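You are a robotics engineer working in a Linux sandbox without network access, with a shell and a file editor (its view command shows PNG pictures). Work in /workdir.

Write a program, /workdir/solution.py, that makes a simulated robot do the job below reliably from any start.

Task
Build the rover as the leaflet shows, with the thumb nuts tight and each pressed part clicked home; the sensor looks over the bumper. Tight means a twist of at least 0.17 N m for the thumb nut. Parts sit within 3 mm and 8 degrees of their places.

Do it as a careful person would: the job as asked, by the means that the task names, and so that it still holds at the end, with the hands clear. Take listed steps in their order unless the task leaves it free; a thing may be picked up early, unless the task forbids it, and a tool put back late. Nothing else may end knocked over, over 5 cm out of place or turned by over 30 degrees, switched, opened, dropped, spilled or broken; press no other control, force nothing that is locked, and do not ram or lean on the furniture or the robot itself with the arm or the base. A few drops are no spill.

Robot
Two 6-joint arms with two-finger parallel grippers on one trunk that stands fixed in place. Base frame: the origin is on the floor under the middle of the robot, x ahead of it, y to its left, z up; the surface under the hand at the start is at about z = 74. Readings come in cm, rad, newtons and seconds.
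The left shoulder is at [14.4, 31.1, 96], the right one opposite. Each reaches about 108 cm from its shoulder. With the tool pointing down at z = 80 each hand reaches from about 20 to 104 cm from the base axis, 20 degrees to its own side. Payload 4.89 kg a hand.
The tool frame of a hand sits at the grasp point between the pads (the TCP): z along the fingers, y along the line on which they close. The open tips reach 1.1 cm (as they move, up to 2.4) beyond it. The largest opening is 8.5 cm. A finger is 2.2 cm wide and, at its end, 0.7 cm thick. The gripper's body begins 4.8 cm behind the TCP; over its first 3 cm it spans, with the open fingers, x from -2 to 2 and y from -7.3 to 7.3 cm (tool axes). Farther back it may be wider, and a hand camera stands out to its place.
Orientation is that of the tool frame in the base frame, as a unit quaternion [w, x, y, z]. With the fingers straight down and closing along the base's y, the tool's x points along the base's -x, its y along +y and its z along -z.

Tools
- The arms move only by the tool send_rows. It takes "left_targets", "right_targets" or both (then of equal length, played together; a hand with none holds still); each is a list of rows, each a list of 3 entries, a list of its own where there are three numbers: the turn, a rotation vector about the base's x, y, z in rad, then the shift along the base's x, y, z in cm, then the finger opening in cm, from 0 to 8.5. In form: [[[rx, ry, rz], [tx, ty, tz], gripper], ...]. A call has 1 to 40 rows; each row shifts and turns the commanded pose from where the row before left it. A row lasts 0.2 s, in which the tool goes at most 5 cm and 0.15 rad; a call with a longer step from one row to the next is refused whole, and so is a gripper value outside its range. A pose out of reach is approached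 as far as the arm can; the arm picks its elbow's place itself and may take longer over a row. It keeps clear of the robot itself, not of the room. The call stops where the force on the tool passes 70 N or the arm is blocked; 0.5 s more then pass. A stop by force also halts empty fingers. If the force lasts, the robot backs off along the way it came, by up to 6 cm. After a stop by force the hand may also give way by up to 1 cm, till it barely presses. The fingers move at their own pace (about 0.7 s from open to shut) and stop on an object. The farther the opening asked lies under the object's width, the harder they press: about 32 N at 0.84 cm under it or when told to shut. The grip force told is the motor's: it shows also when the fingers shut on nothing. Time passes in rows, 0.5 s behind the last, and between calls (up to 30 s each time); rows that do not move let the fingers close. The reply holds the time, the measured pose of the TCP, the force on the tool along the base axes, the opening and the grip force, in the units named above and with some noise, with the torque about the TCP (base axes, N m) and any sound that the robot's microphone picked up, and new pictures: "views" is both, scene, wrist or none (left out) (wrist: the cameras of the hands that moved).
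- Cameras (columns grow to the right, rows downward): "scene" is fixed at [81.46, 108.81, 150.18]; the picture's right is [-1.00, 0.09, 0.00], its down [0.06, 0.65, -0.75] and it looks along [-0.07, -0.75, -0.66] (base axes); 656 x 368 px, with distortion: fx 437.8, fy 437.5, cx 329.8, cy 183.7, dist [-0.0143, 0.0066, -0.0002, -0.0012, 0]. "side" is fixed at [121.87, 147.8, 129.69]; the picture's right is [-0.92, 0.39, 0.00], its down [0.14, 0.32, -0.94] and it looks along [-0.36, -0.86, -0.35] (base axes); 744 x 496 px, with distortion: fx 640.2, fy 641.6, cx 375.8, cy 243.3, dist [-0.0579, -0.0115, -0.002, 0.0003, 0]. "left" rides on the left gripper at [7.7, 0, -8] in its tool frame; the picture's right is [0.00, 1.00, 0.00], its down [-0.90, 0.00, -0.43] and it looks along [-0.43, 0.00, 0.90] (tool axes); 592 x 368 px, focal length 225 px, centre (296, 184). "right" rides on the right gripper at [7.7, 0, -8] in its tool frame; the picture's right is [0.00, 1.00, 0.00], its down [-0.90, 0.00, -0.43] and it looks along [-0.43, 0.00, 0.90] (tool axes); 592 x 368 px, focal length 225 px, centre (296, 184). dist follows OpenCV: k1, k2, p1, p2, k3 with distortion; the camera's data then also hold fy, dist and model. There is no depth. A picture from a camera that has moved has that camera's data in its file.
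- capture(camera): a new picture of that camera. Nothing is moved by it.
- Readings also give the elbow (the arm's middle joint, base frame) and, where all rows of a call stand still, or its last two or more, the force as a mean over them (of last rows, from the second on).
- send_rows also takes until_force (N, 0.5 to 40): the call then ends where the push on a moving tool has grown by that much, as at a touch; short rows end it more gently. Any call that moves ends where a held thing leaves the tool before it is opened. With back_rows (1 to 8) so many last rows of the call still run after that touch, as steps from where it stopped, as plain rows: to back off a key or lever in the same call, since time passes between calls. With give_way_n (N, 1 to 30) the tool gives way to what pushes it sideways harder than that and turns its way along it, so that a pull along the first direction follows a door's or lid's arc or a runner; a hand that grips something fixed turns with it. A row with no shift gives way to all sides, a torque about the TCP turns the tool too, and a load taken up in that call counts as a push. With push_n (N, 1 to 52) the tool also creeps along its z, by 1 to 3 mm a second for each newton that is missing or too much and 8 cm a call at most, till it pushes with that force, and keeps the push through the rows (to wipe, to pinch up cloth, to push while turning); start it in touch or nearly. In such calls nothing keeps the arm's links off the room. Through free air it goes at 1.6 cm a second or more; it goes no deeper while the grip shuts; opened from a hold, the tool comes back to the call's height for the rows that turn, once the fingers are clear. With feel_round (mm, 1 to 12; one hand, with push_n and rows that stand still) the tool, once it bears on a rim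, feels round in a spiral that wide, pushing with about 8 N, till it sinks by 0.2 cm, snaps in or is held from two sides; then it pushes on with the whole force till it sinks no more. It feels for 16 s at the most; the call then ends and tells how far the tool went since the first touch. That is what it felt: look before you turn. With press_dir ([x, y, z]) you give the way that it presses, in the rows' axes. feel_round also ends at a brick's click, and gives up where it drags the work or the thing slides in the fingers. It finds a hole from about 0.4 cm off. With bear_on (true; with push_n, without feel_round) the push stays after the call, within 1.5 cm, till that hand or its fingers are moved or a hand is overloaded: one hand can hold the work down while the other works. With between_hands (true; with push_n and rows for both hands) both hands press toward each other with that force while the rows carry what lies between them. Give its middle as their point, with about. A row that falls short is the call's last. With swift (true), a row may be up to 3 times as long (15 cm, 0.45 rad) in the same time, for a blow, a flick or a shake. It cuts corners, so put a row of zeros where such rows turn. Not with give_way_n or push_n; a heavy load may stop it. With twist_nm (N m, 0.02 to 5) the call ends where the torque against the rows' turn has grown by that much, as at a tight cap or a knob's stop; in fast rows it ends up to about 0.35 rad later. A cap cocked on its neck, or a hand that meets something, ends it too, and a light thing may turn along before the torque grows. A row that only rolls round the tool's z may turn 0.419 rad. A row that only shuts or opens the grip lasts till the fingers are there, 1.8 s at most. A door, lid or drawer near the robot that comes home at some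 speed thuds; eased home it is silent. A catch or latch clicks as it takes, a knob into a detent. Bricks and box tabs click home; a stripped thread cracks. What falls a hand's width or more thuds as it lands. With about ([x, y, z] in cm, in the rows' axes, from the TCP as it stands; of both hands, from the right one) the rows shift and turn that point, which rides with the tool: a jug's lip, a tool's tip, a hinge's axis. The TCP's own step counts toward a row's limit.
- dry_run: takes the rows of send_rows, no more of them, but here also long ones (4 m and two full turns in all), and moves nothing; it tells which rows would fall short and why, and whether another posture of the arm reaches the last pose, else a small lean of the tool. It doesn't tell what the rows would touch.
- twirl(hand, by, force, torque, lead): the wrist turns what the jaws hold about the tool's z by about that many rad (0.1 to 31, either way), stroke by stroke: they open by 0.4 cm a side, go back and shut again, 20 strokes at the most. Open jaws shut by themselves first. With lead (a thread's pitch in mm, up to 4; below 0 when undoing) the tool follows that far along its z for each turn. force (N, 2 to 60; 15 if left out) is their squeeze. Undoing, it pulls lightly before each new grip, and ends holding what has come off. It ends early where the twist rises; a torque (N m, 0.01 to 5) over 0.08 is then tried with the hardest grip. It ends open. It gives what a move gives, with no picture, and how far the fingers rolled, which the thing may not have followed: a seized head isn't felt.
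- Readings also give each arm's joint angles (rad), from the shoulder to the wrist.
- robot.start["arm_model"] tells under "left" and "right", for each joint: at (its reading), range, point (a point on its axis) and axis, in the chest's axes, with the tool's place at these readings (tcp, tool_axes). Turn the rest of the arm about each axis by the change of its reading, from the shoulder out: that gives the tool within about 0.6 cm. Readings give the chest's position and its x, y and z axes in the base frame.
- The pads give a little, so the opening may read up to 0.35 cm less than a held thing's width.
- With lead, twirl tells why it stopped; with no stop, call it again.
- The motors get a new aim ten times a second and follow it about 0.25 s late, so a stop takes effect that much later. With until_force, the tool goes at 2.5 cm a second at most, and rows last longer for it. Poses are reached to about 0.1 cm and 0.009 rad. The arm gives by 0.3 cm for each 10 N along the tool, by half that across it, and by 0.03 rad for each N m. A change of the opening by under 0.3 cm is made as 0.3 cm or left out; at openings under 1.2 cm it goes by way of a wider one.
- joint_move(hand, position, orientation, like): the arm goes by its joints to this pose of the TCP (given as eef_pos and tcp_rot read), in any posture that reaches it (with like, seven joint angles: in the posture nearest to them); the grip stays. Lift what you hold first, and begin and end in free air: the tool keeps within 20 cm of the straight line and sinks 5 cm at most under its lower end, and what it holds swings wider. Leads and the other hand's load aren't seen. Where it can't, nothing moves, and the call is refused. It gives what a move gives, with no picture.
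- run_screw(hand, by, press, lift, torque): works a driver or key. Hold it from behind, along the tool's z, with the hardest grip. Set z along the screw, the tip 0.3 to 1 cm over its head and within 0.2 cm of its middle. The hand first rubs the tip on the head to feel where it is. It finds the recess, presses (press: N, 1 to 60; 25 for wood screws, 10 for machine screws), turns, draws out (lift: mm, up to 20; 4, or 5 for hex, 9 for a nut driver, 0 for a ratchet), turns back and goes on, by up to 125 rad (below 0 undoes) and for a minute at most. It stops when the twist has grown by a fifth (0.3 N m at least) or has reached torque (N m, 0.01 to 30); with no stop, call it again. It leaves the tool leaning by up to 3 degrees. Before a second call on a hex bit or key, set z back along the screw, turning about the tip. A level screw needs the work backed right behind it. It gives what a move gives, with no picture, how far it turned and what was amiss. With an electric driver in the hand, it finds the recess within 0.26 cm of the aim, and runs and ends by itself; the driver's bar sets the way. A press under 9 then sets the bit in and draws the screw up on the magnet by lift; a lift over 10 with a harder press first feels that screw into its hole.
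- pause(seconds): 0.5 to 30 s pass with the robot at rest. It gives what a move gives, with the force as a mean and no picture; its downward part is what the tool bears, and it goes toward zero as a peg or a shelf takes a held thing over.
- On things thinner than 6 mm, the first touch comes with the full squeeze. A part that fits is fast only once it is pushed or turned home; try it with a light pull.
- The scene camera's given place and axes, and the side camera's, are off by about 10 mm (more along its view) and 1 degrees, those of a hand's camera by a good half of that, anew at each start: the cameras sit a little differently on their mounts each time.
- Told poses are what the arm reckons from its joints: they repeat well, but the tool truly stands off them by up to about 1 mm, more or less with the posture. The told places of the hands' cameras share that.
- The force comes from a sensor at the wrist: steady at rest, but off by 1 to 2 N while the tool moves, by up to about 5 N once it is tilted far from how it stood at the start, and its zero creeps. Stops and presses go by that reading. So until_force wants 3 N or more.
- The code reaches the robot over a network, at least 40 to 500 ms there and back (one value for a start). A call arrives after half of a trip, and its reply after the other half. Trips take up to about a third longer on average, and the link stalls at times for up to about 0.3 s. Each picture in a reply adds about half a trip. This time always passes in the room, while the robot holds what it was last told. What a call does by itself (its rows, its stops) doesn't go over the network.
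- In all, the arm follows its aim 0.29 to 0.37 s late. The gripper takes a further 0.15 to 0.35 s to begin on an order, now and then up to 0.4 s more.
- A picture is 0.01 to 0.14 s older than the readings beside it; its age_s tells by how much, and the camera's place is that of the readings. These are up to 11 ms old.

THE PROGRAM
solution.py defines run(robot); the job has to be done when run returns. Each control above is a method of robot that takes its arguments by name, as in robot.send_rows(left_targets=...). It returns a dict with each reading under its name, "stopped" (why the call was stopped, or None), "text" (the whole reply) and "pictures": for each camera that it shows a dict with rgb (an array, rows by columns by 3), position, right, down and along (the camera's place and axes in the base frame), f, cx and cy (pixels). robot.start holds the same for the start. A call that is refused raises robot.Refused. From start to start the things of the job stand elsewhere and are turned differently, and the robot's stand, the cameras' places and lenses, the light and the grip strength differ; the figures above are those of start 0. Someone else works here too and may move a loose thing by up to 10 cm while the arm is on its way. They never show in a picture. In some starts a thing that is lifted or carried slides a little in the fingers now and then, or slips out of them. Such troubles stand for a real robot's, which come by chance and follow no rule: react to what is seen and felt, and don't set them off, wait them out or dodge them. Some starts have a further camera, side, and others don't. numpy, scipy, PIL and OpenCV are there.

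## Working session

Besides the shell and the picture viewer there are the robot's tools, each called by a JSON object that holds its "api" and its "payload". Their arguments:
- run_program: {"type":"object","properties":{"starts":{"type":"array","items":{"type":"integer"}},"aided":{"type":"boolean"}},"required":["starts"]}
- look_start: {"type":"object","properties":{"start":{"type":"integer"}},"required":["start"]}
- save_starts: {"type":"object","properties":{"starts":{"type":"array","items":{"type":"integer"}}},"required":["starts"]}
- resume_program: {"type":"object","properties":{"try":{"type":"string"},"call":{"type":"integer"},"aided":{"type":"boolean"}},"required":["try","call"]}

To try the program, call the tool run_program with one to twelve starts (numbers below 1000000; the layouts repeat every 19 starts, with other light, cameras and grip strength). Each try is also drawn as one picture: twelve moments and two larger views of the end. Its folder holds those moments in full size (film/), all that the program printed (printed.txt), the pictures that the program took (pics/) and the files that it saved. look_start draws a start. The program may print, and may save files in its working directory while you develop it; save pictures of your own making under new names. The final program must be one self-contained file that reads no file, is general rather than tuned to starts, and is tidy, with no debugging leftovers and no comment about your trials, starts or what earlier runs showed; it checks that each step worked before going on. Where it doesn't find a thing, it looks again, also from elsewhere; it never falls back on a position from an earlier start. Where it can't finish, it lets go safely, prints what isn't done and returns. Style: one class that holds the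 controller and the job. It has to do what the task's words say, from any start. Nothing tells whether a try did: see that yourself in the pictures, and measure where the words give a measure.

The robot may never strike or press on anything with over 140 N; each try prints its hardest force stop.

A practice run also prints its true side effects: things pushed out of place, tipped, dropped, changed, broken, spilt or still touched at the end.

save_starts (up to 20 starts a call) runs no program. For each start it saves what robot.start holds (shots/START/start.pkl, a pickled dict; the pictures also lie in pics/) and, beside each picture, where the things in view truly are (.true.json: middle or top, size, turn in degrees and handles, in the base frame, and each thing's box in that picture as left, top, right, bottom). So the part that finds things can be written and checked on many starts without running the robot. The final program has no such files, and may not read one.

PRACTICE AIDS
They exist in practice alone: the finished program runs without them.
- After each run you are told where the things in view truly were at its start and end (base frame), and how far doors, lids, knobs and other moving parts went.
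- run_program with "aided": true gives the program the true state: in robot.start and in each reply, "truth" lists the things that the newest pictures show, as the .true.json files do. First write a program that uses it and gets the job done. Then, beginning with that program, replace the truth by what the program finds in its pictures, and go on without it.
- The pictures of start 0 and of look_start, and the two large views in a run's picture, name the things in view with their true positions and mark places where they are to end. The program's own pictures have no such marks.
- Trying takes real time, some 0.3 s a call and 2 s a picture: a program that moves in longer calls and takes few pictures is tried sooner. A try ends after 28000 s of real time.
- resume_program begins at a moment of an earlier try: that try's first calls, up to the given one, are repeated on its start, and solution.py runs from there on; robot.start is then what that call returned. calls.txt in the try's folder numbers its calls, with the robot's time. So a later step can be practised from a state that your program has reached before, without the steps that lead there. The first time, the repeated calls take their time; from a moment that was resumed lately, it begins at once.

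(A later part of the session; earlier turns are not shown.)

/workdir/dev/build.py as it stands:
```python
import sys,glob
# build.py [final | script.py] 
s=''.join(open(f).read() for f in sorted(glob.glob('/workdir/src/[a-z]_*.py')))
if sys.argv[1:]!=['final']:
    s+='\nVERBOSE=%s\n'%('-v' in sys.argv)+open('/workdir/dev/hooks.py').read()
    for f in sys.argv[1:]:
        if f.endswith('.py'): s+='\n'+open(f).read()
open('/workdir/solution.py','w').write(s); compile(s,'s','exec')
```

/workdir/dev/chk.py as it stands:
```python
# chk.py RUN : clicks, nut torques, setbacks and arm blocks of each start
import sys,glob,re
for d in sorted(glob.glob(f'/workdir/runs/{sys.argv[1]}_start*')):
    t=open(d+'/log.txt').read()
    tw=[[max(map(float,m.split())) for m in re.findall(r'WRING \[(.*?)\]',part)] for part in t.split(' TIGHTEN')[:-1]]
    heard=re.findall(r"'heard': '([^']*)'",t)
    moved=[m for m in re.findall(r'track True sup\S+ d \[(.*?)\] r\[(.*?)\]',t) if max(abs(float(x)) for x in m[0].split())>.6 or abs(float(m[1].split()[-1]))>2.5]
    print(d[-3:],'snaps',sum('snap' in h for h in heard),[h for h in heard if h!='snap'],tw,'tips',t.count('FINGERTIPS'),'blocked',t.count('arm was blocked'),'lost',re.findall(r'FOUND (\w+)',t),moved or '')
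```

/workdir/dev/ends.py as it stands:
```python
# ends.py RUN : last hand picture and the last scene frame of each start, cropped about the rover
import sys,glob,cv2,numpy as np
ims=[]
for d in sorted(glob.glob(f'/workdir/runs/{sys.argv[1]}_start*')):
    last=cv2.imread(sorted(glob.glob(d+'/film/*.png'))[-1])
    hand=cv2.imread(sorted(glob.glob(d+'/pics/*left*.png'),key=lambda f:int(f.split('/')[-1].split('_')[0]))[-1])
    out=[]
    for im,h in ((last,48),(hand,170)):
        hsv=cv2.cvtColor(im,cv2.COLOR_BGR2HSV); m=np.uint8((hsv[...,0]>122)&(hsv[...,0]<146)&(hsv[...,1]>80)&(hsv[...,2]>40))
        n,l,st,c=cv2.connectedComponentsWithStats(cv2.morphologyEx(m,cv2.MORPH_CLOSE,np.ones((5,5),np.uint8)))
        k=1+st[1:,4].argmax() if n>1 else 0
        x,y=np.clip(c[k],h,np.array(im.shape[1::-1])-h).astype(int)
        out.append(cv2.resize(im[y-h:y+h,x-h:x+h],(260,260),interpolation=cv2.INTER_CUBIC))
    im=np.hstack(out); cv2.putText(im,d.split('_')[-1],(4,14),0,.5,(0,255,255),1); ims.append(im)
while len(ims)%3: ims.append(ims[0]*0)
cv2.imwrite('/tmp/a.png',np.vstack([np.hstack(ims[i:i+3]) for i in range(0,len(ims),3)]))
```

```bash
cd /workdir && sed -n 361,701p src/f_job.py
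```

```text
        self.go(backed(tool, 3.5))
        part.lost = True
        self.go(tool, stride=0.5, until_force=8)
        self.set_fingers(max(grip.width - 1.2, 0))
        if abs(self.gap() - grip.width + 0.1) > 0.4:
            raise RuntimeError(f'the fingers missed the {part.kind}')
        self.held, part.grip, part.width, part.lost = part, grip, self.gap(), False
        part.in_hand = inverse(self.tool()) @ part.pose
        part.in_hand[1, 3] = inverse(grip.pose)[1, 3]
        lift = 6 if part.kind != 'deck' and above_table(part) > 1.2 else 3
        self.go(shifted(tool, lift * Z), stride=1.0)
        return True

    def let_go(self):
        """Open the fingers a little and draw back."""
        part, self.held = self.held, None
        part.pose = self.tool() @ part.in_hand
        self.set_fingers(part.grip.release)
        self.go(backed(self.tool(), 4.5), stride=1.5)

    def over_table(self, points, margin):
        """Whether the first views showed table top under the points and this far around them."""
        around = (points * [1, 1, 0] + TABLE_HEIGHT * Z)[..., None, :] + square(margin, 4)
        table = np.zeros(around.shape[:-1], bool)
        for view in self.overviews:
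            pixels = project(view, around)
            table |= within(view, pixels, 0) & (tint(view, BLUE, pixels) > 0.5)
        return table.mean(-1) > 0.9

    def free_places(self, part):
        """Spots of bare table for the part that the upright hand reaches, the handiest first."""
        spots = SHOULDERS['left'] * [1, 1, 0] + TABLE_HEIGHT * Z + square(86, 58)
        reach = np.linalg.norm(spots[:, :2] - SHOULDERS['left'][:2], axis=1)
        cloud = np.vstack([self.obstacles(), *self.blocked])
        spots = [spot for spot in spots[(reach > 45) & (reach < 86) & self.over_table(spots, 6)]
                 if np.linalg.norm((cloud - spot)[:, :2], axis=1).min() > 5]
        ends = np.array([centre_of(part), centre_of(self.rover[0])])
        return sorted(spots, key=lambda spot: np.linalg.norm(ends - spot, axis=1).sum())

    def landing_pose(self, spot, yaw):
        """The tool pose at which the held part, as upright as may be, or a finger meets the table."""
        part = self.held
        tool = pointing(yaw) @ frame(turn=landing(part.kind, part.in_hand, part.grip.width)[1])
        tool = shifted(tool, spot - centre_of(placed(part, tool @ part.in_hand)))
        gripper = Record(shape=gripper_shape(part.grip.width), pose=tool)
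        return shifted(tool, -min(above_table(placed(part, tool @ part.in_hand)), above_table(gripper)) * Z)

    def set_down(self, target=None):
        """Put the held part on the table, where a grip from straight above can take it to the target."""
        part, cloud = self.held, self.obstacles()
        part.in_hand = righted(part.kind, part.in_hand, -Z) if part.kind == 'wheel' else part.in_hand
        self.measure_load(self.look())
        for spot in self.free_places(part)[:40]:
            costs = {yaw: grip_cost(shifted(self.landing_pose(spot, yaw), 0.6 * Z), part.grip.release, cloud, 0.5)
                     for yaw in np.arange(12) * TURN / 12}
            for yaw in sorted((yaw for yaw in costs if costs[yaw] < np.inf), key=costs.get):
                tool = self.landing_pose(spot, yaw)
                rest = placed(part, righted(part.kind, tool @ part.in_hand, Z))
                handy = target is None or not stands(rest) or seating_grips(rest, target, cloud)
                if handy and room_around(rest, cloud, 2) > 1.5 and self.way_to(shifted(tool, 5 * Z)):
                    self.travel(shifted(tool, 5 * Z))
                    self.measure_load(self.look())
                    tool = self.landing_pose(spot, yaw)
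                    self.blocked.append(spot)
                    self.go(shifted(tool, 0.8 * Z), stride=0.5, until_force=8)
                    self.blocked.pop()
                    self.move(shifted(tool, -0.2 * Z), stride=0.1, until_force=3.5)
                    self.let_go()
                    part.pose = righted(part.kind, part.pose, Z)
                    part.lost = part.pose[2, 2] < 0.9
                    part.pose = grounded(placed(part, levelled(part)))
                    return
        raise RuntimeError(f'there is no room to set the {part.kind} down')

    def drag(self, part):
        """Slide a part into the open with the finger tips on its top; False if there is no way to."""
        cloud = self.obstacles(part)
        tool = touching(summit(part), cloud)
        shift = None if tool is None else drag_for(part, tool, cloud, lambda point: self.over_table(point, 3))
        if shift is None:
            return False
        self.set_fingers(0)
        self.travel(backed(tool, 3))
        part.lost = True
        self.go(shifted(tool, 0.7 * Z), stride=1.0, until_force=5)
        self.move(shifted(tool, -0.6 * Z), stride=0.25, until_force=4)
        self.move(shifted(self.aim['left'], shift), stride=0.3, push_n=5, press_dir=[0, 0, -1])
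        self.aim['left'] = self.tool()
        self.go(shifted(self.tool(), 4 * Z), stride=1.5)
        part.pose = shifted(part.pose, shift)
        return True

    def fetch(self, step):
        """Get the part into the hand, gripped so that it can go to its place."""
        part, target = step.part, self.target(step)
        for _ in range(10):
            self.find_lost()
            cloud = self.obstacles(part)
            grips = seating_grips(part, target, cloud)
            grip = grips[0] if grips else carrying_grip(part, cloud)
            if grip is None and self.drag(part):
                continue
            grip = grip or carrying_grip(part, cloud, play=0.5, least=0.02)
            if grip is None:
                part.lost = True
                raise RuntimeError(f'the {part.kind} is out of reach')
            toppled = not stands(part)
            if self.pick(part, grip):
                if grips:
                    part.in_hand = part.in_hand @ grip.pose @ inverse(grips[1].pose)
                    return
                self.set_down(target)
                part.lost |= toppled
        raise RuntimeError(f'the {part.kind} could not be taken up')

    # -------------------------------------------------------------------------------- assembling

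    def target(self, step):
        return self.all_of(step.base)[0].pose @ step.place

    def line_up(self, step, offset, hover=0.0):
        """Hold the part exactly at this offset from its place; gives the tool pose for the place."""
        part, located = self.held, False
        for _ in range(4):
            above = shifted(self.target(step) @ inverse(part.in_hand), offset + hover * Z)
            if distance(above, self.aim['left']) > 1:
                self.travel(shifted(above, 1.5 * Z))
            self.go(above, stride=0.5)
            view = self.look()
            self.measure_load(view)
            if not self.track_rover(view) and not located:
                self.locate_rover()
                located = True
                continue
            tool = self.target(step) @ inverse(part.in_hand)
            if distance(shifted(tool, offset + hover * Z), above) < 0.3:
                self.go(shifted(tool, offset), stride=0.5)
                return tool
        raise RuntimeError(f'the {part.kind} could not be lined up')

    def sink_to(self, height):
        """Lower the hand till it bears; tells how far above this height that was."""
        self.move(shifted(self.aim['left'], (height - 0.4 - self.tool()[2, 3]) * Z), stride=0.2, until_force=5)
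        return self.tool()[2, 3] - height

    def lower_into_place(self, step):
        """Lower the held part into its place, feeling for the way if it catches; one that sticks is left there."""
        for slack in (0.35, 0.55, 0.65):
            seat = self.line_up(step, (step.entry + 0.5) * Z)[2, 3]
            height = seat + THREAD_LENGTH * (step.kind == 'nut')
            short = self.sink_to(height)
            for force, options in ((7, {}), (10, {'feel_round': 4})):
                if short > slack:
                    self.push(force, **options)
                    self.push(1, rows=2)
                    short = self.sink_to(height)
            if short <= slack:
                return
            lift = seat + step.entry + 0.5 - self.tool()[2, 3]
            if self.move(shifted(self.aim['left'], lift * Z), stride=0.25, until_force=5):
                self.sink_to(height)
                return
        raise RuntimeError(f'the {step.kind} would not go into its place')

    def slide_onto_shaft(self, step):
        """Slide the held wheel along its motor's shaft till it bears."""
        for _ in range(3):
            out = self.target(step)[:3, 0]
            tool = self.line_up(step, (step.entry + 0.5) * out, hover=4.0)
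            self.move(shifted(tool, -0.15 * out), stride=0.1, until_force=8)
            if (self.tool() - tool)[:3, 3] @ out < 0.4:
                return
            self.go(shifted(tool, (step.entry + 0.5) * out), stride=0.3)
            self.go(shifted(self.aim['left'], 4 * Z), stride=1.0)
        raise RuntimeError('the wheel would not go onto its shaft')

    def press(self, step, forces):
        """Press harder and harder till the part clicks or the fingers slide, and ease off without pulling."""
        height = self.tool()[2, 3]
        for force in forces:
            if not step.fast and height - self.tool()[2, 3] < 0.25:
                self.push(force)
        self.push(7)
        self.push(1, rows=3)

    def press_home(self, step):
        """Press on the part with shut fingers; on the controller, behind its buttons."""
        top = apply(self.target(step), [0, 0.4 * (step.kind == 'controller'), step.part.shape.corners[-1, 2]])
        cloud = self.obstacles(step.part)
        tool = min((shifted(pointing(yaw), top + finger_tip(0) * Z) for yaw in np.arange(12) * TURN / 12),
                   key=lambda tool: grip_cost(tool, 0, cloud, 0.1))
        self.travel(shifted(tool, 3 * Z))
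        self.set_fingers(0)
        self.move(shifted(tool, -0.5 * Z), stride=0.25, until_force=5)
        self.press(step, (30, 45))
        self.go(shifted(tool, 3 * Z), stride=1.5)

    def squeeze_home(self, step):
        """Squeeze the wheel against the back of its motor: one finger on its cap, the other between the motors."""
        back = self.target(step) @ frame((0.35 - abs(step.place[0, 3]), 0, 0.6))
        cloud = self.obstacles(step.part, *self.rover)
        tool = min((back @ frame((8.1 / 2, 0, finger_tip(7.4))) @ pointing(s * TURN / 4) for s in SIDES),
                   key=lambda tool: grip_cost(tool, 8.1, cloud, 0.1))
        self.set_fingers(8.1)
        self.travel(shifted(tool, 2 * Z))
        if not self.move(tool, stride=0.2, until_force=5):
            self.set_fingers(5.5)
            self.set_fingers(8.1)
        self.go(shifted(tool, 4 * Z), stride=1.5)

    def screw_down(self, step):
        """Run the nut down its thread and tighten it."""
        faces, nut = PINCHES['nut'][0], shifted(self.target(step), THREAD_LENGTH * Z)
        grip = min((grip for base in faces.frames for grip in grips_of(faces, base, faces.seating)),
                   key=lambda grip: abs(posture('left', nut @ grip.pose).roll - FIRST_ROLL))
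        tool = nut @ grip.pose
        clear_of_deck = tool[2, 3] - THREAD_LENGTH + 0.2
        self.set_fingers(grip.opening)
        self.travel(shifted(tool, 2 * Z))
        for _ in range(6):
            self.go(tool, stride=0.4)
            stopped = self.call('twirl', hand='left', by=31, lead=THREAD_PITCH_MM, torque=0.07)['stopped']
            self.aim['left'] = self.tool()
            if self.gap() < grip.width - 0.6:
                raise RuntimeError('the nut came off its stud')
            tool = shifted(tool, self.tool()[:3, 3] - tool[:3, 3])
            if stopped:
                tool = shifted(tool, (clear_of_deck - tool[2, 3]) * Z)
                step.fast = self.tighten(tool, grip)
                if step.fast:
                    break
        self.go(backed(self.tool(), 4.5), stride=1.5)

    def twist(self):
        return -float(np.dot(self.readings['left_wrist_torque'], self.tool()[:3, 2]))

    def wring(self):
        """Turn the nut on in small steps, bearing down a little, till the twist is full or grows no more."""
        twists = [self.twist()]
        self.set_fingers(0)
        self.push(5, rows=3)
        while twists[-1] - twists[0] < FULL_NM and (len(twists) < 5 or twists[-1] > twists[-5] + 0.03):
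            self.move(self.aim['left'] @ frame(turn=0.08 * Z))
            twists.append(self.twist())
        self.push(1, rows=2)
        return max(twists) - twists[0]

    def tighten(self, tool, grip):
        """Tighten the nut, with a new grip when the fingers slip over its knurl; tells whether it came tight."""
        most = 0.0
        for turn in (0, 0.17, 0.35, 0.09):
            self.go(tool @ frame(turn=turn * Z))
            most = max(most, self.wring())
            self.set_fingers(grip.opening)
            if not 0.1 < most < FULL_NM:
                break
        return most > TIGHT_NM

    def put_in(self, step):
        """Bring the part to its place and let go of it there."""
        self.fetch(step)
        if step.kind == 'wheel':
            self.slide_onto_shaft(step)
        else:
            self.lower_into_place(step)
            if step.pressed:
                self.press(step, (20, 30, 38))
        self.let_go()

    def install(self, step, again):
        """Take one step of the leaflet, or what is left of it, and check the result."""
        slack = {'nut': THREAD_LENGTH + 0.3, 'wheel': 0.45}.get(step.kind, 0.3)
        nearby = again and distance(step.part.pose, self.target(step)) < 12
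        if not step.fast and not (nearby and self.sits(step, slack)):
            step.part.lost |= again
            self.put_in(step)
            if not step.fast and not self.sits(step, slack):
                raise RuntimeError(f'the {step.kind} does not sit in its place')
        if step.pressed or step.kind == 'nut':
            if not step.fast:
                {'wheel': self.squeeze_home, 'nut': self.screw_down}.get(step.kind, self.press_home)(step)
            if not step.fast:
                raise RuntimeError(f'the {step.kind} did not come fast')
            if not self.sits(step):
                raise RuntimeError(f'the {step.kind} is fast, but not seen in its place')

    def get_clear(self):
        """Draw the hand back, and put down whatever it holds."""
        self.aim['left'] = self.tool()
        if not self.held:
            self.set_fingers(min(self.gap() + 0.6, 8.5))
        self.move(backed(self.tool(), 5), stride=1.0, until_force=15)
        self.aim['left'] = self.tool()
        if self.held:
            self.set_down()
        self.set_fingers(8.5)

    def carry_out(self, step):
        """Do a step, recovering from setbacks."""
        self.step = step
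        loose = [part for part in self.all_of(step.kind) if not among(part, self.rover)]
        step.part = min(loose, key=lambda part: np.linalg.norm(part.pose[:3, 3] - SHOULDERS['left']))
        for attempt in range(ATTEMPTS):
            try:
                if attempt:
                    self.get_clear()
                    self.locate_rover()
                self.install(step, again=attempt > 0)
                self.rover.append(step.part)
                return
            except RuntimeError as setback:
                print(f'Setback: {setback}.')
        raise RuntimeError(f'the {step.kind} could not be fitted')

    def withdraw(self):
        """Leave the hand empty, open and well away from the table."""
        try:
            self.get_clear()
        except RuntimeError:
            if self.held:
                self.move(shifted(self.aim['left'], -20 * Z), stride=0.5, until_force=5)
                self.let_go()
        self.go(drawn_in('left', shifted(self.aim['left'], (105 - self.aim['left'][2, 3]) * Z), 25))

    def build(self):
        try:
            self.survey()
            while self.steps:
                self.carry_out(self.steps[0])
                self.steps.pop(0)
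            print('The rover is built.')
        except Exception as trouble:
            print(f'Stopped, as {trouble}. Not done: {", ".join(step.kind for step in self.steps)}.')
        try:
            self.withdraw()
        except RuntimeError as trouble:
            print(f'The hand could not be withdrawn: {trouble}.')


def run(robot):
    RoverBuilder(robot).build()
```

```bash
cd /workdir && cp -r src src_bak7 && python3 dev/build.py
```

```text
(no output)
```

{"api": "run_program", "payload": {"starts": [236,237,238,239,240,241,242,243,244,245,246,247]}}

```text
start 236: the program ran to its end; ended at 1284 s after 519 calls; force stops 0; side effects: none; picture: runs/039_start236/film.png
truly, at the start (base frame, cm): rover chassis middle [85.5, 32.0, 77.4], turned -161.0 degrees; gear motor middle [96.9, 43.3, 75.2], turned 48.0 degrees; gear motor middle [104.1, 38.1, 75.2], turned 32.0 degrees; rover battery middle [103.7, 61.9, 75.1], turned -168.0 degrees; spacer middle [70.6, 37.1, 75.8], turned -140.0 degrees; spacer middle [65.4, 37.3, 75.8], turned -152.0 degrees; spacer middle [55.2, 25.2, 75.8], turned -132.0 degrees; rover deck middle [67.6, 19.6, 76.3], turned -151.0 degrees; motor clip middle [82.3, 51.4, 75.5], turned -159.0 degrees; rover wheel middle [110.4, 52.2, 77.6], turned -39.0 degrees; motor clip middle [90.9, 51.2, 75.5], turned -133.0 degrees; rover wheel middle [106.7, 48.0, 77.6], turned -39.0 degrees; bumper middle [94.6, 63.6, 75.1], turned -118.0 degrees; thumb nut middle [48.9, 21.0, 74.6], turned -130.0 degrees; thumb nut middle [47.9, 15.1, 74.6], turned -134.0 degrees; thumb nut middle [43.3, 7.4, 74.6], turned -146.0 degrees
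truly, at the end (base frame, cm): rover chassis middle [85.0, 31.8, 77.4], turned -162.0 degrees; gear motor middle [88.7, 33.4, 76.8], turned 18.0 degrees; gear motor middle [81.1, 30.9, 76.8], turned 22.0 degrees; rover battery middle [86.3, 27.8, 76.5], turned 18.0 degrees; spacer middle [87.4, 24.4, 77.2], turned 132.0 degrees; spacer middle [79.0, 35.1, 77.2], turned 131.0 degrees; spacer middle [87.8, 38.0, 77.2], turned 161.0 degrees; rover deck middle [85.4, 30.5, 79.8], turned -162.0 degrees; motor clip middle [89.1, 33.6, 77.0], turned -162.0 degrees; rover wheel middle [91.7, 34.4, 76.8], turned -71.0 degrees; motor clip middle [80.6, 30.7, 77.0], turned -161.0 degrees; rover wheel middle [78.2, 29.9, 76.8], turned 108.0 degrees; bumper middle [82.5, 39.3, 76.6], turned -161.0 degrees; thumb nut middle [87.8, 38.0, 80.0], turned -150.0 degrees; thumb nut middle [79.1, 35.1, 80.0], turned -146.0 degrees; thumb nut middle [87.5, 24.4, 80.0], turned -154.0 degrees
The rover is built.

start 237: the program ran to its end; ended at 1800 s after 689 calls; force stops 0; side effects: none; picture: runs/039_start237/film.png
truly, at the start (base frame, cm): rover chassis middle [83.1, 27.1, 77.4], turned -153.0 degrees; gear motor middle [97.7, 32.4, 75.2], turned 19.0 degrees; gear motor middle [102.4, 42.5, 75.2], turned 59.0 degrees; rover battery middle [100.8, 59.2, 75.1], turned -160.0 degrees; spacer middle [64.8, 32.0, 75.8], turned -155.0 degrees; spacer middle [62.7, 24.0, 75.8], turned -118.0 degrees; spacer middle [54.9, 24.7, 75.8], turned -125.0 degrees; rover deck middle [69.0, 14.1, 76.3], turned -126.0 degrees; motor clip middle [94.9, 48.0, 75.5], turned -122.0 degrees; rover wheel middle [112.4, 55.2, 77.6], turned -32.0 degrees; motor clip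 middle [87.4, 49.9, 75.5], turned -138.0 degrees; rover wheel middle [109.1, 50.6, 77.6], turned -32.0 degrees; bumper middle [84.0, 55.3, 75.1], turned -126.0 degrees; thumb nut middle [51.3, 18.5, 74.6], turned -157.0 degrees; thumb nut middle [57.4, 18.9, 74.6], turned -145.0 degrees; thumb nut middle [43.4, 7.9, 74.6], turned -154.0 degrees
truly, at the end (base frame, cm): rover chassis middle [84.3, 28.1, 77.4], turned -154.0 degrees; gear motor middle [87.8, 30.2, 76.8], turned 26.0 degrees; gear motor middle [80.6, 26.6, 76.8], turned 30.0 degrees; rover battery middle [86.2, 24.3, 76.5], turned 26.0 degrees; spacer middle [87.7, 21.1, 77.2], turned 136.0 degrees; spacer middle [78.0, 30.6, 77.2], turned -166.0 degrees; spacer middle [86.2, 34.6, 77.2], turned 173.0 degrees; rover deck middle [84.9, 27.0, 79.8], turned -154.0 degrees; motor clip middle [80.1, 26.5, 77.0], turned -154.0 degrees; rover wheel middle [90.6, 31.6, 76.8], turned -64.0 degrees; motor clip middle [88.2, 30.4, 77.0], turned -154.0 degrees; rover wheel middle [77.8, 25.3, 76.8], turned 116.0 degrees; bumper middle [80.9, 35.2, 76.6], turned -154.0 degrees; thumb nut middle [78.0, 30.6, 80.0], turned -177.0 degrees; thumb nut middle [87.7, 21.1, 80.0], turned -174.0 degrees; thumb nut middle [86.3, 34.6, 80.0], turned -153.0 degrees
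Setback: the clip slipped out of the fingers.
Setback: the wheel does not sit in its place.
Setback: the wheel did not come fast.
Setback: the wheel did not come fast.
The rover is built.

start 238: the program ran to its end; ended at 1517 s after 537 calls; force stops 0; side effects: none; picture: runs/039_start238/film.png
truly, at the start (base frame, cm): rover chassis middle [80.9, 32.3, 77.4], turned -148.0 degrees; gear motor middle [91.9, 40.2, 75.2], turned 64.0 degrees; gear motor middle [103.9, 37.1, 75.2], turned 81.0 degrees; rover battery middle [102.5, 59.7, 75.1], turned -117.0 degrees; spacer middle [63.9, 36.6, 75.8], turned -148.0 degrees; spacer middle [60.6, 33.4, 75.8], turned -129.0 degrees; spacer middle [59.2, 25.8, 75.8], turned -127.0 degrees; rover deck middle [69.1, 18.7, 76.3], turned -132.0 degrees; motor clip middle [92.2, 51.3, 75.5], turned -122.0 degrees; rover wheel middle [112.7, 51.4, 77.6], turned -65.0 degrees; motor clip middle [85.7, 50.4, 75.5], turned -147.0 degrees; rover wheel middle [107.5, 49.3, 77.6], turned -65.0 degrees; bumper middle [93.9, 61.1, 75.1], turned -133.0 degrees; thumb nut middle [53.0, 19.4, 74.6], turned -129.0 degrees; thumb nut middle [48.4, 12.3, 74.6], turned -132.0 degrees; thumb nut middle [46.8, 17.9, 74.6], turned -153.0 degrees
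truly, at the end (base frame, cm): rover chassis middle [81.0, 32.2, 77.4], turned -149.0 degrees; gear motor middle [84.4, 34.5, 76.8], turned 31.0 degrees; gear motor middle [77.4, 30.4, 76.8], turned 35.0 degrees; rover battery middle [83.3, 28.4, 76.5], turned -149.0 degrees; spacer middle [85.1, 25.4, 77.2], turned 143.0 degrees; spacer middle [82.4, 38.8, 77.2], turned 172.0 degrees; spacer middle [74.5, 34.1, 77.2], turned -177.0 degrees; rover deck middle [81.7, 30.9, 79.8], turned -149.0 degrees; motor clip middle [77.0, 30.2, 77.0], turned -149.0 degrees; rover wheel middle [87.0, 36.1, 76.8], turned -59.0 degrees; motor clip middle [84.7, 34.8, 77.0], turned -149.0 degrees; rover wheel middle [74.7, 28.8, 76.8], turned -59.0 degrees; bumper middle [77.0, 38.9, 76.6], turned -149.0 degrees; thumb nut middle [85.1, 25.4, 80.0], turned -152.0 degrees; thumb nut middle [74.6, 34.0, 80.0], turned -135.0 degrees; thumb nut middle [82.4, 38.8, 80.0], turned -176.0 degrees
The rover is built.

start 239: the program ran to its end; ended at 1767 s after 648 calls; force stops 0; side effects: none; picture: runs/039_start239/film.png
truly, at the start (base frame, cm): rover chassis middle [85.5, 29.2, 77.4], turned -141.0 degrees; gear motor middle [93.6, 42.5, 75.2], turned 70.0 degrees; gear motor middle [102.6, 34.0, 75.2], turned 38.0 degrees; rover battery middle [98.6, 56.9, 75.1], turned -146.0 degrees; spacer middle [63.3, 33.9, 75.8], turned -151.0 degrees; spacer middle [57.1, 28.1, 75.8], turned -116.0 degrees; spacer middle [53.7, 26.4, 75.8], turned -141.0 degrees; rover deck middle [68.8, 20.2, 76.3], turned -112.0 degrees; motor clip middle [84.5, 50.4, 75.5], turned -146.0 degrees; rover wheel middle [112.5, 54.4, 77.6], turned -62.0 degrees; motor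 clip middle [81.6, 44.8, 75.5], turned -156.0 degrees; rover wheel middle [107.5, 52.0, 77.6], turned -62.0 degrees; bumper middle [91.8, 57.6, 75.1], turned -134.0 degrees; thumb nut middle [49.8, 21.1, 74.6], turned -130.0 degrees; thumb nut middle [46.2, 17.6, 74.6], turned -133.0 degrees; thumb nut middle [43.8, 9.3, 74.6], turned -131.0 degrees
truly, at the end (base frame, cm): rover chassis middle [86.2, 29.5, 77.4], turned -141.0 degrees; gear motor middle [89.1, 32.3, 76.8], turned 39.0 degrees; gear motor middle [82.9, 27.2, 76.8], turned 43.0 degrees; rover battery middle [89.0, 26.1, 76.5], turned 39.0 degrees; spacer middle [91.1, 23.5, 77.2], turned 147.0 degrees; spacer middle [79.5, 30.5, 77.2], turned -164.0 degrees; spacer middle [86.6, 36.3, 77.2], turned 175.0 degrees; rover deck middle [87.1, 28.4, 79.8], turned -141.0 degrees; motor clip middle [82.5, 26.9, 77.0], turned -141.0 degrees; rover wheel middle [91.5, 34.3, 76.8], turned -50.0 degrees; motor clip middle [89.4, 32.6, 77.0], turned -140.0 degrees; rover wheel middle [80.5, 25.2, 76.8], turned -51.0 degrees; bumper middle [81.2, 35.5, 76.6], turned -141.0 degrees; thumb nut middle [79.5, 30.4, 80.0], turned -150.0 degrees; thumb nut middle [86.6, 36.2, 80.0], turned -150.0 degrees; thumb nut middle [91.1, 23.4, 80.0], turned -140.0 degrees
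The rover is built.

start 240: the program ran to its end; ended at 1449 s after 534 calls; force stops 0; side effects: none; picture: runs/039_start240/film.png
truly, at the start (base frame, cm): rover chassis middle [79.8, 31.9, 77.4], turned -118.0 degrees; gear motor middle [97.1, 45.1, 75.2], turned 62.0 degrees; gear motor middle [103.8, 40.3, 75.2], turned 77.0 degrees; rover battery middle [100.9, 58.5, 75.1], turned -144.0 degrees; spacer middle [69.1, 27.2, 75.8], turned -136.0 degrees; spacer middle [64.4, 29.4, 75.8], turned -125.0 degrees; spacer middle [57.5, 23.7, 75.8], turned -173.0 degrees; rover deck middle [66.7, 16.3, 76.3], turned -133.0 degrees; motor clip middle [95.6, 37.6, 75.5], turned -142.0 degrees; rover wheel middle [111.5, 53.1, 77.6], turned -71.0 degrees; motor clip middle [89.4, 42.3, 75.5], turned -115.0 degrees; rover wheel middle [106.1, 51.6, 77.6], turned -71.0 degrees; bumper middle [84.2, 52.1, 75.1], turned -108.0 degrees; thumb nut middle [50.9, 20.6, 74.6], turned -142.0 degrees; thumb nut middle [45.3, 16.0, 74.6], turned -144.0 degrees; thumb nut middle [47.5, 11.4, 74.6], turned -136.0 degrees
truly, at the end (base frame, cm): rover chassis middle [79.7, 31.7, 77.4], turned -118.0 degrees; gear motor middle [81.4, 35.4, 76.8], turned 58.0 degrees; gear motor middle [77.5, 28.4, 76.8], turned 65.0 degrees; rover battery middle [83.6, 29.6, 76.5], turned -119.0 degrees; spacer middle [86.6, 27.9, 77.2], turned 147.0 degrees; spacer middle [73.1, 29.9, 77.2], turned -155.0 degrees; spacer middle [77.5, 38.1, 77.2], turned 162.0 degrees; rover deck middle [80.9, 31.0, 79.8], turned -119.0 degrees; motor clip middle [77.2, 27.9, 77.0], turned -118.0 degrees; rover wheel middle [82.8, 38.1, 76.8], turned -28.0 degrees; motor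 clip middle [81.5, 35.8, 77.0], turned -118.0 degrees; rover wheel middle [76.0, 25.6, 76.8], turned -28.0 degrees; bumper middle [72.8, 35.4, 76.6], turned -118.0 degrees; thumb nut middle [73.2, 30.0, 80.0], turned -162.0 degrees; thumb nut middle [77.5, 38.1, 80.0], turned -151.0 degrees; thumb nut middle [86.6, 28.0, 80.0], turned -139.0 degrees
The rover is built.

start 241: the program ran to its end; ended at 1426 s after 583 calls; force stops 0; side effects: none; picture: runs/039_start241/film.png
truly, at the start (base frame, cm): rover chassis middle [83.0, 27.7, 77.4], turned -117.0 degrees; gear motor middle [101.1, 30.7, 75.2], turned 25.0 degrees; gear motor middle [94.6, 40.4, 75.2], turned 65.0 degrees; rover battery middle [101.0, 54.7, 75.1], turned -142.0 degrees; spacer middle [68.8, 33.1, 75.8], turned -112.0 degrees; spacer middle [60.7, 32.7, 75.8], turned -114.0 degrees; spacer middle [55.3, 24.8, 75.8], turned -134.0 degrees; rover deck middle [66.4, 17.5, 76.3], turned -151.0 degrees; motor clip middle [81.9, 51.1, 75.5], turned -165.0 degrees; rover wheel middle [111.1, 53.1, 77.6], turned -37.0 degrees; motor clip middle [82.2, 44.6, 75.5], turned -139.0 degrees; rover wheel middle [107.4, 48.8, 77.6], turned -37.0 degrees; bumper middle [91.3, 62.4, 75.1], turned -140.0 degrees; thumb nut middle [50.3, 19.3, 74.6], turned -122.0 degrees; thumb nut middle [45.6, 17.3, 74.6], turned -140.0 degrees; thumb nut middle [42.1, 4.3, 74.6], turned -154.0 degrees
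truly, at the end (base frame, cm): rover chassis middle [83.1, 28.0, 77.4], turned -119.0 degrees; gear motor middle [80.9, 24.7, 76.8], turned -173.0 degrees; gear motor middle [84.8, 31.7, 76.8], turned -120.0 degrees; rover battery middle [87.0, 25.9, 76.5], turned 61.0 degrees; spacer middle [90.0, 24.2, 77.2], turned -143.0 degrees; spacer middle [76.6, 26.5, 77.2], turned -143.0 degrees; spacer middle [81.1, 34.5, 77.2], turned -157.0 degrees; rover deck middle [84.3, 27.4, 79.8], turned -119.0 degrees; motor clip middle [80.6, 24.3, 77.0], turned -120.0 degrees; rover wheel middle [86.4, 34.4, 76.8], turned -29.0 degrees; motor clip middle [85.0, 32.1, 77.0], turned -119.0 degrees; rover wheel middle [79.4, 21.9, 76.8], turned 151.0 degrees; bumper middle [76.3, 31.9, 76.6], turned -119.0 degrees; thumb nut middle [76.6, 26.4, 80.0], turned -138.0 degrees; thumb nut middle [81.1, 34.4, 80.0], turned -160.0 degrees; thumb nut middle [90.0, 24.2, 80.0], turned -156.0 degrees
The rover is built.

start 242: the program ran to its end; ended at 1491 s after 589 calls; force stops 0; side effects: none; picture: runs/039_start242/film.png
truly, at the start (base frame, cm): rover chassis middle [85.9, 30.1, 77.4], turned -120.0 degrees; gear motor middle [96.9, 46.3, 75.2], turned 57.0 degrees; gear motor middle [102.2, 35.7, 75.2], turned 19.0 degrees; rover battery middle [102.2, 58.5, 75.1], turned -137.0 degrees; spacer middle [65.3, 34.9, 75.8], turned -122.0 degrees; spacer middle [60.0, 26.9, 75.8], turned -156.0 degrees; spacer middle [55.9, 28.7, 75.8], turned -144.0 degrees; rover deck middle [67.6, 17.3, 76.3], turned -107.0 degrees; motor clip middle [95.0, 38.1, 75.5], turned -157.0 degrees; rover wheel middle [111.7, 56.2, 77.6], turned -35.0 degrees;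 motor clip middle [91.2, 42.9, 75.5], turned -130.0 degrees; rover wheel middle [108.2, 51.8, 77.6], turned -35.0 degrees; bumper middle [90.5, 60.9, 75.1], turned -137.0 degrees; thumb nut middle [52.2, 20.0, 74.6], turned -157.0 degrees; thumb nut middle [47.1, 17.0, 74.6], turned -142.0 degrees; thumb nut middle [43.7, 8.8, 74.6], turned -132.0 degrees
truly, at the end (base frame, cm): rover chassis middle [85.7, 30.1, 77.4], turned -121.0 degrees; gear motor middle [87.5, 33.7, 76.8], turned 55.0 degrees; gear motor middle [83.3, 26.8, 76.8], turned 59.0 degrees; rover battery middle [89.5, 27.9, 76.5], turned 59.0 degrees; spacer middle [92.3, 26.1, 77.2], turned -162.0 degrees; spacer middle [79.1, 28.8, 77.2], turned -160.0 degrees; spacer middle [83.9, 36.7, 77.2], turned -173.0 degrees; rover deck middle [86.9, 29.4, 79.8], turned -121.0 degrees; motor clip middle [83.1, 26.5, 77.0], turned -121.0 degrees; rover wheel middle [89.1, 36.4, 76.8], turned -31.0 degrees; motor clip middle [87.7, 34.2, 77.0], turned -121.0 degrees; rover wheel middle [81.7, 24.2, 76.8], turned 149.0 degrees; bumper middle [79.0, 34.2, 76.6], turned -122.0 degrees; thumb nut middle [92.4, 26.0, 80.0], turned -175.0 degrees; thumb nut middle [83.8, 36.6, 80.0], turned -145.0 degrees; thumb nut middle [79.1, 28.8, 80.0], turned -145.0 degrees
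Setback: the fingers missed the nut.
The rover is built.

start 243: the program ran to its end; ended at 1586 s after 688 calls; force stops 0; side effects: none; picture: runs/039_start243/film.png
truly, at the start (base frame, cm): rover chassis middle [82.7, 27.9, 77.4], turned -118.0 degrees; gear motor middle [90.4, 39.7, 75.2], turned 47.0 degrees; gear motor middle [101.6, 23.8, 75.2], turned 69.0 degrees; rover battery middle [101.1, 58.4, 75.1], turned -138.0 degrees; spacer middle [64.3, 35.3, 75.8], turned -138.0 degrees; spacer middle [55.7, 28.2, 75.8], turned -117.0 degrees; spacer middle [60.5, 32.3, 75.8], turned -151.0 degrees; rover deck middle [66.2, 15.7, 76.3], turned -131.0 degrees; motor clip middle [93.1, 48.3, 75.5], turned -134.0 degrees; rover wheel middle [108.7, 54.0, 77.6], turned -51.0 degrees; motor clip middle [98.7, 45.2, 75.5], turned -137.0 degrees; rover wheel middle [104.1, 50.7, 77.6], turned -51.0 degrees; bumper middle [84.7, 53.3, 75.1], turned -121.0 degrees; thumb nut middle [52.0, 16.8, 74.6], turned -136.0 degrees; thumb nut middle [46.1, 17.7, 74.6], turned -119.0 degrees; thumb nut middle [40.0, 7.9, 74.6], turned -167.0 degrees
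truly, at the end (base frame, cm): rover chassis middle [82.3, 27.8, 77.4], turned -118.0 degrees; gear motor middle [83.9, 31.5, 76.8], turned 59.0 degrees; gear motor middle [80.2, 24.4, 76.8], turned 66.0 degrees; rover battery middle [86.1, 25.8, 76.5], turned -118.0 degrees; spacer middle [89.2, 24.2, 77.2], turned -173.0 degrees; spacer middle [80.0, 34.2, 77.2], turned -151.0 degrees; spacer middle [75.7, 26.0, 77.2], turned 174.0 degrees; rover deck middle [83.5, 27.1, 79.8], turned -118.0 degrees; motor clip middle [84.1, 31.9, 77.0], turned -117.0 degrees; rover wheel middle [85.3, 34.3, 76.8], turned -28.0 degrees; motor clip middle [79.9, 24.0, 77.0], turned -118.0 degrees; rover wheel middle [78.7, 21.6, 76.8], turned -28.0 degrees; bumper middle [75.3, 31.4, 76.6], turned -118.0 degrees; thumb nut middle [89.3, 24.1, 80.0], turned -131.0 degrees; thumb nut middle [80.0, 34.1, 80.0], turned -139.0 degrees; thumb nut middle [75.8, 26.0, 80.0], turned -43.0 degrees
Setback: the nut slipped out of the fingers.
Setback: the controller slipped out of the fingers.
The rover is built.

start 244: the program ran to its end; ended at 1329 s after 527 calls; force stops 0; side effects: none; picture: runs/039_start244/film.png
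truly, at the start (base frame, cm): rover chassis middle [85.6, 29.7, 77.4], turned -121.0 degrees; gear motor middle [96.6, 42.9, 75.2], turned 57.0 degrees; gear motor middle [102.0, 35.5, 75.2], turned 48.0 degrees; rover battery middle [100.3, 59.8, 75.1], turned -99.0 degrees; spacer middle [65.0, 28.3, 75.8], turned -126.0 degrees; spacer middle [66.2, 36.2, 75.8], turned -148.0 degrees; spacer middle [55.7, 27.3, 75.8], turned -159.0 degrees; rover deck middle [70.7, 17.8, 76.3], turned -131.0 degrees; motor clip middle [95.4, 49.8, 75.5], turned -132.0 degrees; rover wheel middle [111.2, 56.1, 77.6], turned -19.0 degrees; motor clip middle [88.1, 43.3, 75.5], turned -158.0 degrees; rover wheel middle [109.0, 50.9, 77.6], turned -19.0 degrees; bumper middle [88.5, 55.6, 75.1], turned -136.0 degrees; thumb nut middle [50.1, 20.1, 74.6], turned -150.0 degrees; thumb nut middle [46.0, 15.2, 74.6], turned -118.0 degrees; thumb nut middle [42.7, 9.8, 74.6], turned -142.0 degrees
truly, at the end (base frame, cm): rover chassis middle [85.4, 29.3, 77.4], turned -122.0 degrees; gear motor middle [87.3, 32.9, 76.8], turned 58.0 degrees; gear motor middle [83.0, 26.0, 76.8], turned 59.0 degrees; rover battery middle [89.1, 27.0, 76.5], turned -122.0 degrees; spacer middle [92.0, 25.2, 77.2], turned -147.0 degrees; spacer middle [78.8, 27.9, 77.2], turned 175.0 degrees; spacer middle [83.6, 35.8, 77.2], turned 168.0 degrees; rover deck middle [86.5, 28.6, 79.8], turned -122.0 degrees; motor clip middle [82.7, 25.6, 77.0], turned -122.0 degrees; rover wheel middle [88.9, 35.5, 76.8], turned -32.0 degrees; motor clip middle [87.5, 33.3, 77.0], turned -122.0 degrees; rover wheel middle [81.4, 23.3, 76.8], turned 148.0 degrees; bumper middle [78.7, 33.4, 76.6], turned -122.0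 degrees; thumb nut middle [92.1, 25.1, 80.0], turned -165.0 degrees; thumb nut middle [83.6, 35.8, 80.0], turned -123.0 degrees; thumb nut middle [78.8, 27.9, 80.0], turned -153.0 degrees
The rover is built.

start 245: the program ran to its end; ended at 1420 s after 577 calls; force stops 0; side effects: none; picture: runs/039_start245/film.png
truly, at the start (base frame, cm): rover chassis middle [86.6, 28.3, 77.4], turned -168.0 degrees; gear motor middle [98.7, 45.3, 75.2], turned 41.0 degrees; gear motor middle [102.3, 40.6, 75.2], turned 20.0 degrees; rover battery middle [97.7, 56.3, 75.1], turned -152.0 degrees; spacer middle [69.0, 32.4, 75.8], turned -139.0 degrees; spacer middle [63.0, 31.6, 75.8], turned -105.0 degrees; spacer middle [54.2, 24.1, 75.8], turned -135.0 degrees; rover deck middle [69.1, 19.8, 76.3], turned -137.0 degrees; motor clip middle [91.9, 53.0, 75.5], turned -136.0 degrees; rover wheel middle [112.9, 54.5, 77.6], turned -66.0 degrees; motor clip middle [81.1, 45.1, 75.5], turned -125.0 degrees; rover wheel middle [107.7, 52.5, 77.6], turned -66.0 degrees; bumper middle [84.5, 54.2, 75.1], turned -150.0 degrees; thumb nut middle [50.5, 19.8, 74.6], turned -152.0 degrees; thumb nut middle [45.3, 16.1, 74.6], turned -137.0 degrees; thumb nut middle [41.7, 6.1, 74.6], turned -154.0 degrees
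truly, at the end (base frame, cm): rover chassis middle [86.6, 27.8, 77.4], turned -168.0 degrees; gear motor middle [90.5, 28.9, 76.8], turned 12.0 degrees; gear motor middle [82.6, 27.3, 76.8], turned 15.0 degrees; rover battery middle [87.5, 23.6, 76.5], turned 12.0 degrees; spacer middle [88.3, 20.1, 77.2], turned 103.0 degrees; spacer middle [81.1, 31.7, 77.2], turned 176.0 degrees; spacer middle [90.1, 33.6, 77.2], turned 152.0 degrees; rover deck middle [86.9, 26.4, 79.8], turned -168.0 degrees; motor clip middle [82.1, 27.2, 77.0], turned -168.0 degrees; rover wheel middle [93.5, 29.5, 76.8], turned -78.0 degrees; motor clip middle [90.9, 29.0, 77.0], turned -168.0 degrees; rover wheel middle [79.6, 26.7, 76.8], turned -78.0 degrees; bumper middle [85.0, 35.5, 76.6], turned -168.0 degrees; thumb nut middle [81.1, 31.7, 80.0], turned -170.0 degrees; thumb nut middle [90.1, 33.6, 80.0], turned -145.0 degrees; thumb nut middle [88.2, 20.1, 80.0], turned -150.0 degrees
The rover is built.

start 246: the program ran to its end; ended at 1442 s after 554 calls; force stops 0; side effects: none; picture: runs/039_start246/film.png
truly, at the start (base frame, cm): rover chassis middle [81.9, 25.9, 77.4], turned -123.0 degrees; gear motor middle [94.6, 42.3, 75.2], turned 45.0 degrees; gear motor middle [101.8, 40.2, 75.2], turned 62.0 degrees; rover battery middle [98.9, 58.6, 75.1], turned -132.0 degrees; spacer middle [62.7, 34.9, 75.8], turned -109.0 degrees; spacer middle [60.7, 29.5, 75.8], turned -99.0 degrees; spacer middle [52.1, 24.5, 75.8], turned -147.0 degrees; rover deck middle [68.7, 17.8, 76.3], turned -135.0 degrees; motor clip middle [86.6, 40.2, 75.5], turned -150.0 degrees; rover wheel middle [107.6, 54.4, 77.6], turned -44.0 degrees; motor clip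 middle [92.6, 33.3, 75.5], turned -160.0 degrees; rover wheel middle [103.5, 50.6, 77.6], turned -44.0 degrees; bumper middle [94.1, 61.4, 75.1], turned -144.0 degrees; thumb nut middle [58.8, 14.9, 74.6], turned -158.0 degrees; thumb nut middle [50.9, 20.1, 74.6], turned -141.0 degrees; thumb nut middle [44.4, 14.2, 74.6], turned -157.0 degrees
truly, at the end (base frame, cm): rover chassis middle [81.9, 26.2, 77.4], turned -123.0 degrees; gear motor middle [83.9, 29.7, 76.8], turned 56.0 degrees; gear motor middle [79.4, 23.0, 76.8], turned 61.0 degrees; rover battery middle [85.6, 23.8, 76.5], turned -123.0 degrees; spacer middle [88.5, 21.9, 77.2], turned -144.0 degrees; spacer middle [75.2, 25.1, 77.2], turned -129.0 degrees; spacer middle [80.4, 32.8, 77.2], turned -167.0 degrees; rover deck middle [83.0, 25.4, 79.8], turned -124.0 degrees; motor clip middle [84.1, 30.1, 77.0], turned -124.0 degrees; rover wheel middle [85.6, 32.3, 76.8], turned -33.0 degrees; motor clip middle [79.2, 22.6, 77.0], turned -123.0 degrees; rover wheel middle [77.7, 20.4, 76.8], turned -33.0 degrees; bumper middle [75.4, 30.5, 76.6], turned -124.0 degrees; thumb nut middle [88.5, 21.8, 80.0], turned 151.0 degrees; thumb nut middle [75.3, 25.1, 80.0], turned -163.0 degrees; thumb nut middle [80.3, 32.7, 80.0], turned -159.0 degrees
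The rover is built.

start 247: the program ran to its end; ended at 1750 s after 662 calls; force stops 0; side effects: none; picture: runs/039_start247/film.png
truly, at the start (base frame, cm): rover chassis middle [82.7, 34.1, 77.4], turned -110.0 degrees; gear motor middle [94.0, 44.2, 75.2], turned 45.0 degrees; gear motor middle [100.0, 42.1, 75.2], turned 25.0 degrees; rover battery middle [105.6, 60.3, 75.1], turned -142.0 degrees; spacer middle [70.2, 27.2, 75.8], turned -119.0 degrees; spacer middle [63.1, 30.2, 75.8], turned -102.0 degrees; spacer middle [65.8, 19.4, 75.8], turned -105.0 degrees; rover deck middle [73.5, 9.7, 76.3], turned -152.0 degrees; motor clip middle [93.7, 54.7, 75.5], turned -135.0 degrees; rover wheel middle [112.0, 52.5, 77.6], turned -57.0 degrees; motor clip middle [88.6, 49.9, 75.5], turned -134.0 degrees; rover wheel middle [107.2, 49.8, 77.6], turned -57.0 degrees; bumper middle [84.8, 55.6, 75.1], turned -143.0 degrees; thumb nut middle [50.5, 19.6, 74.6], turned -167.0 degrees; thumb nut middle [52.9, 10.6, 74.6], turned -155.0 degrees; thumb nut middle [44.8, 14.6, 74.6], turned -106.0 degrees
truly, at the end (base frame, cm): rover chassis middle [82.9, 33.7, 77.4], turned -112.0 degrees; gear motor middle [84.2, 37.6, 76.8], turned 68.0 degrees; gear motor middle [81.1, 30.2, 76.8], turned 71.0 degrees; rover battery middle [86.9, 32.1, 76.5], turned 67.0 degrees; spacer middle [90.2, 30.7, 77.2], turned -142.0 degrees; spacer middle [80.1, 39.8, 77.2], turned -129.0 degrees; spacer middle [76.7, 31.4, 77.2], turned -126.0 degrees; rover deck middle [84.2, 33.2, 79.8], turned -113.0 degrees; motor clip middle [80.9, 29.7, 77.0], turned -112.0 degrees; rover wheel middle [85.3, 40.5, 76.8], turned -21.0 degrees; motor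 clip middle [84.3, 38.0, 77.0], turned -112.0 degrees; rover wheel middle [80.0, 27.3, 76.8], turned -22.0 degrees; bumper middle [75.7, 36.7, 76.6], turned -112.0 degrees; thumb nut middle [76.6, 31.3, 80.0], turned -172.0 degrees; thumb nut middle [90.2, 30.8, 80.0], turned -163.0 degrees; thumb nut middle [80.1, 39.9, 80.0], turned -110.0 degrees
Setback: the deck slipped out of the fingers.
Setback: the sensor slipped out of the fingers.
The rover is built.
```

```bash
cd /workdir && python3 dev/chk.py 039 && python3 dev/ends.py 039
```

```text
236 snaps 9 [] [[0.31], [0.33], [0.36]] tips 0 blocked 0 lost [] 
237 snaps 9 ['thud'] [[0.4], [0.31], [0.31]] tips 0 blocked 0 lost ['clip', 'clip', 'wheel'] [('-1.24  0.08  0.  ', '0.  0.  0.6')]
238 snaps 9 [] [[0.29, 0.35], [0.21, 0.3], [0.34]] tips 0 blocked 0 lost [] 
239 snaps 9 [] [[0.15, 0.21, 0.3], [0.26, 0.31], [0.23, 0.28, 0.3, 0.34]] tips 0 blocked 0 lost ['motor'] 
240 snaps 9 [] [[0.31], [0.15, 0.34], [0.25, 0.3]] tips 0 blocked 0 lost [] 
241 snaps 9 [] [[0.32], [0.17, 0.28, 0.29, 0.32], [0.35]] tips 0 blocked 0 lost ['motor'] 
242 snaps 9 [] [[0.26, 0.37], [0.26, 0.36], [0.21, 0.3]] tips 0 blocked 0 lost ['nut'] 
243 snaps 9 [] [[0.28, 0.34], [0.32], [0.26, 0.33]] tips 0 blocked 0 lost ['nut', 'nut', 'nut', 'controller'] 
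244 snaps 9 [] [[0.3], [0.3], [0.27, 0.34]] tips 0 blocked 0 lost [] 
245 snaps 9 [] [[0.31], [0.25, 0.33], [0.31]] tips 0 blocked 0 lost ['controller'] 
246 snaps 9 [] [[0.33], [0.31], [0.3]] tips 0 blocked 0 lost ['nut'] 
247 snaps 9 [] [[0.36], [0.31], [0.26, 0.35]] tips 0 blocked 0 lost ['motor', 'deck', 'sensor', 'controller', 'sensor'] 
```

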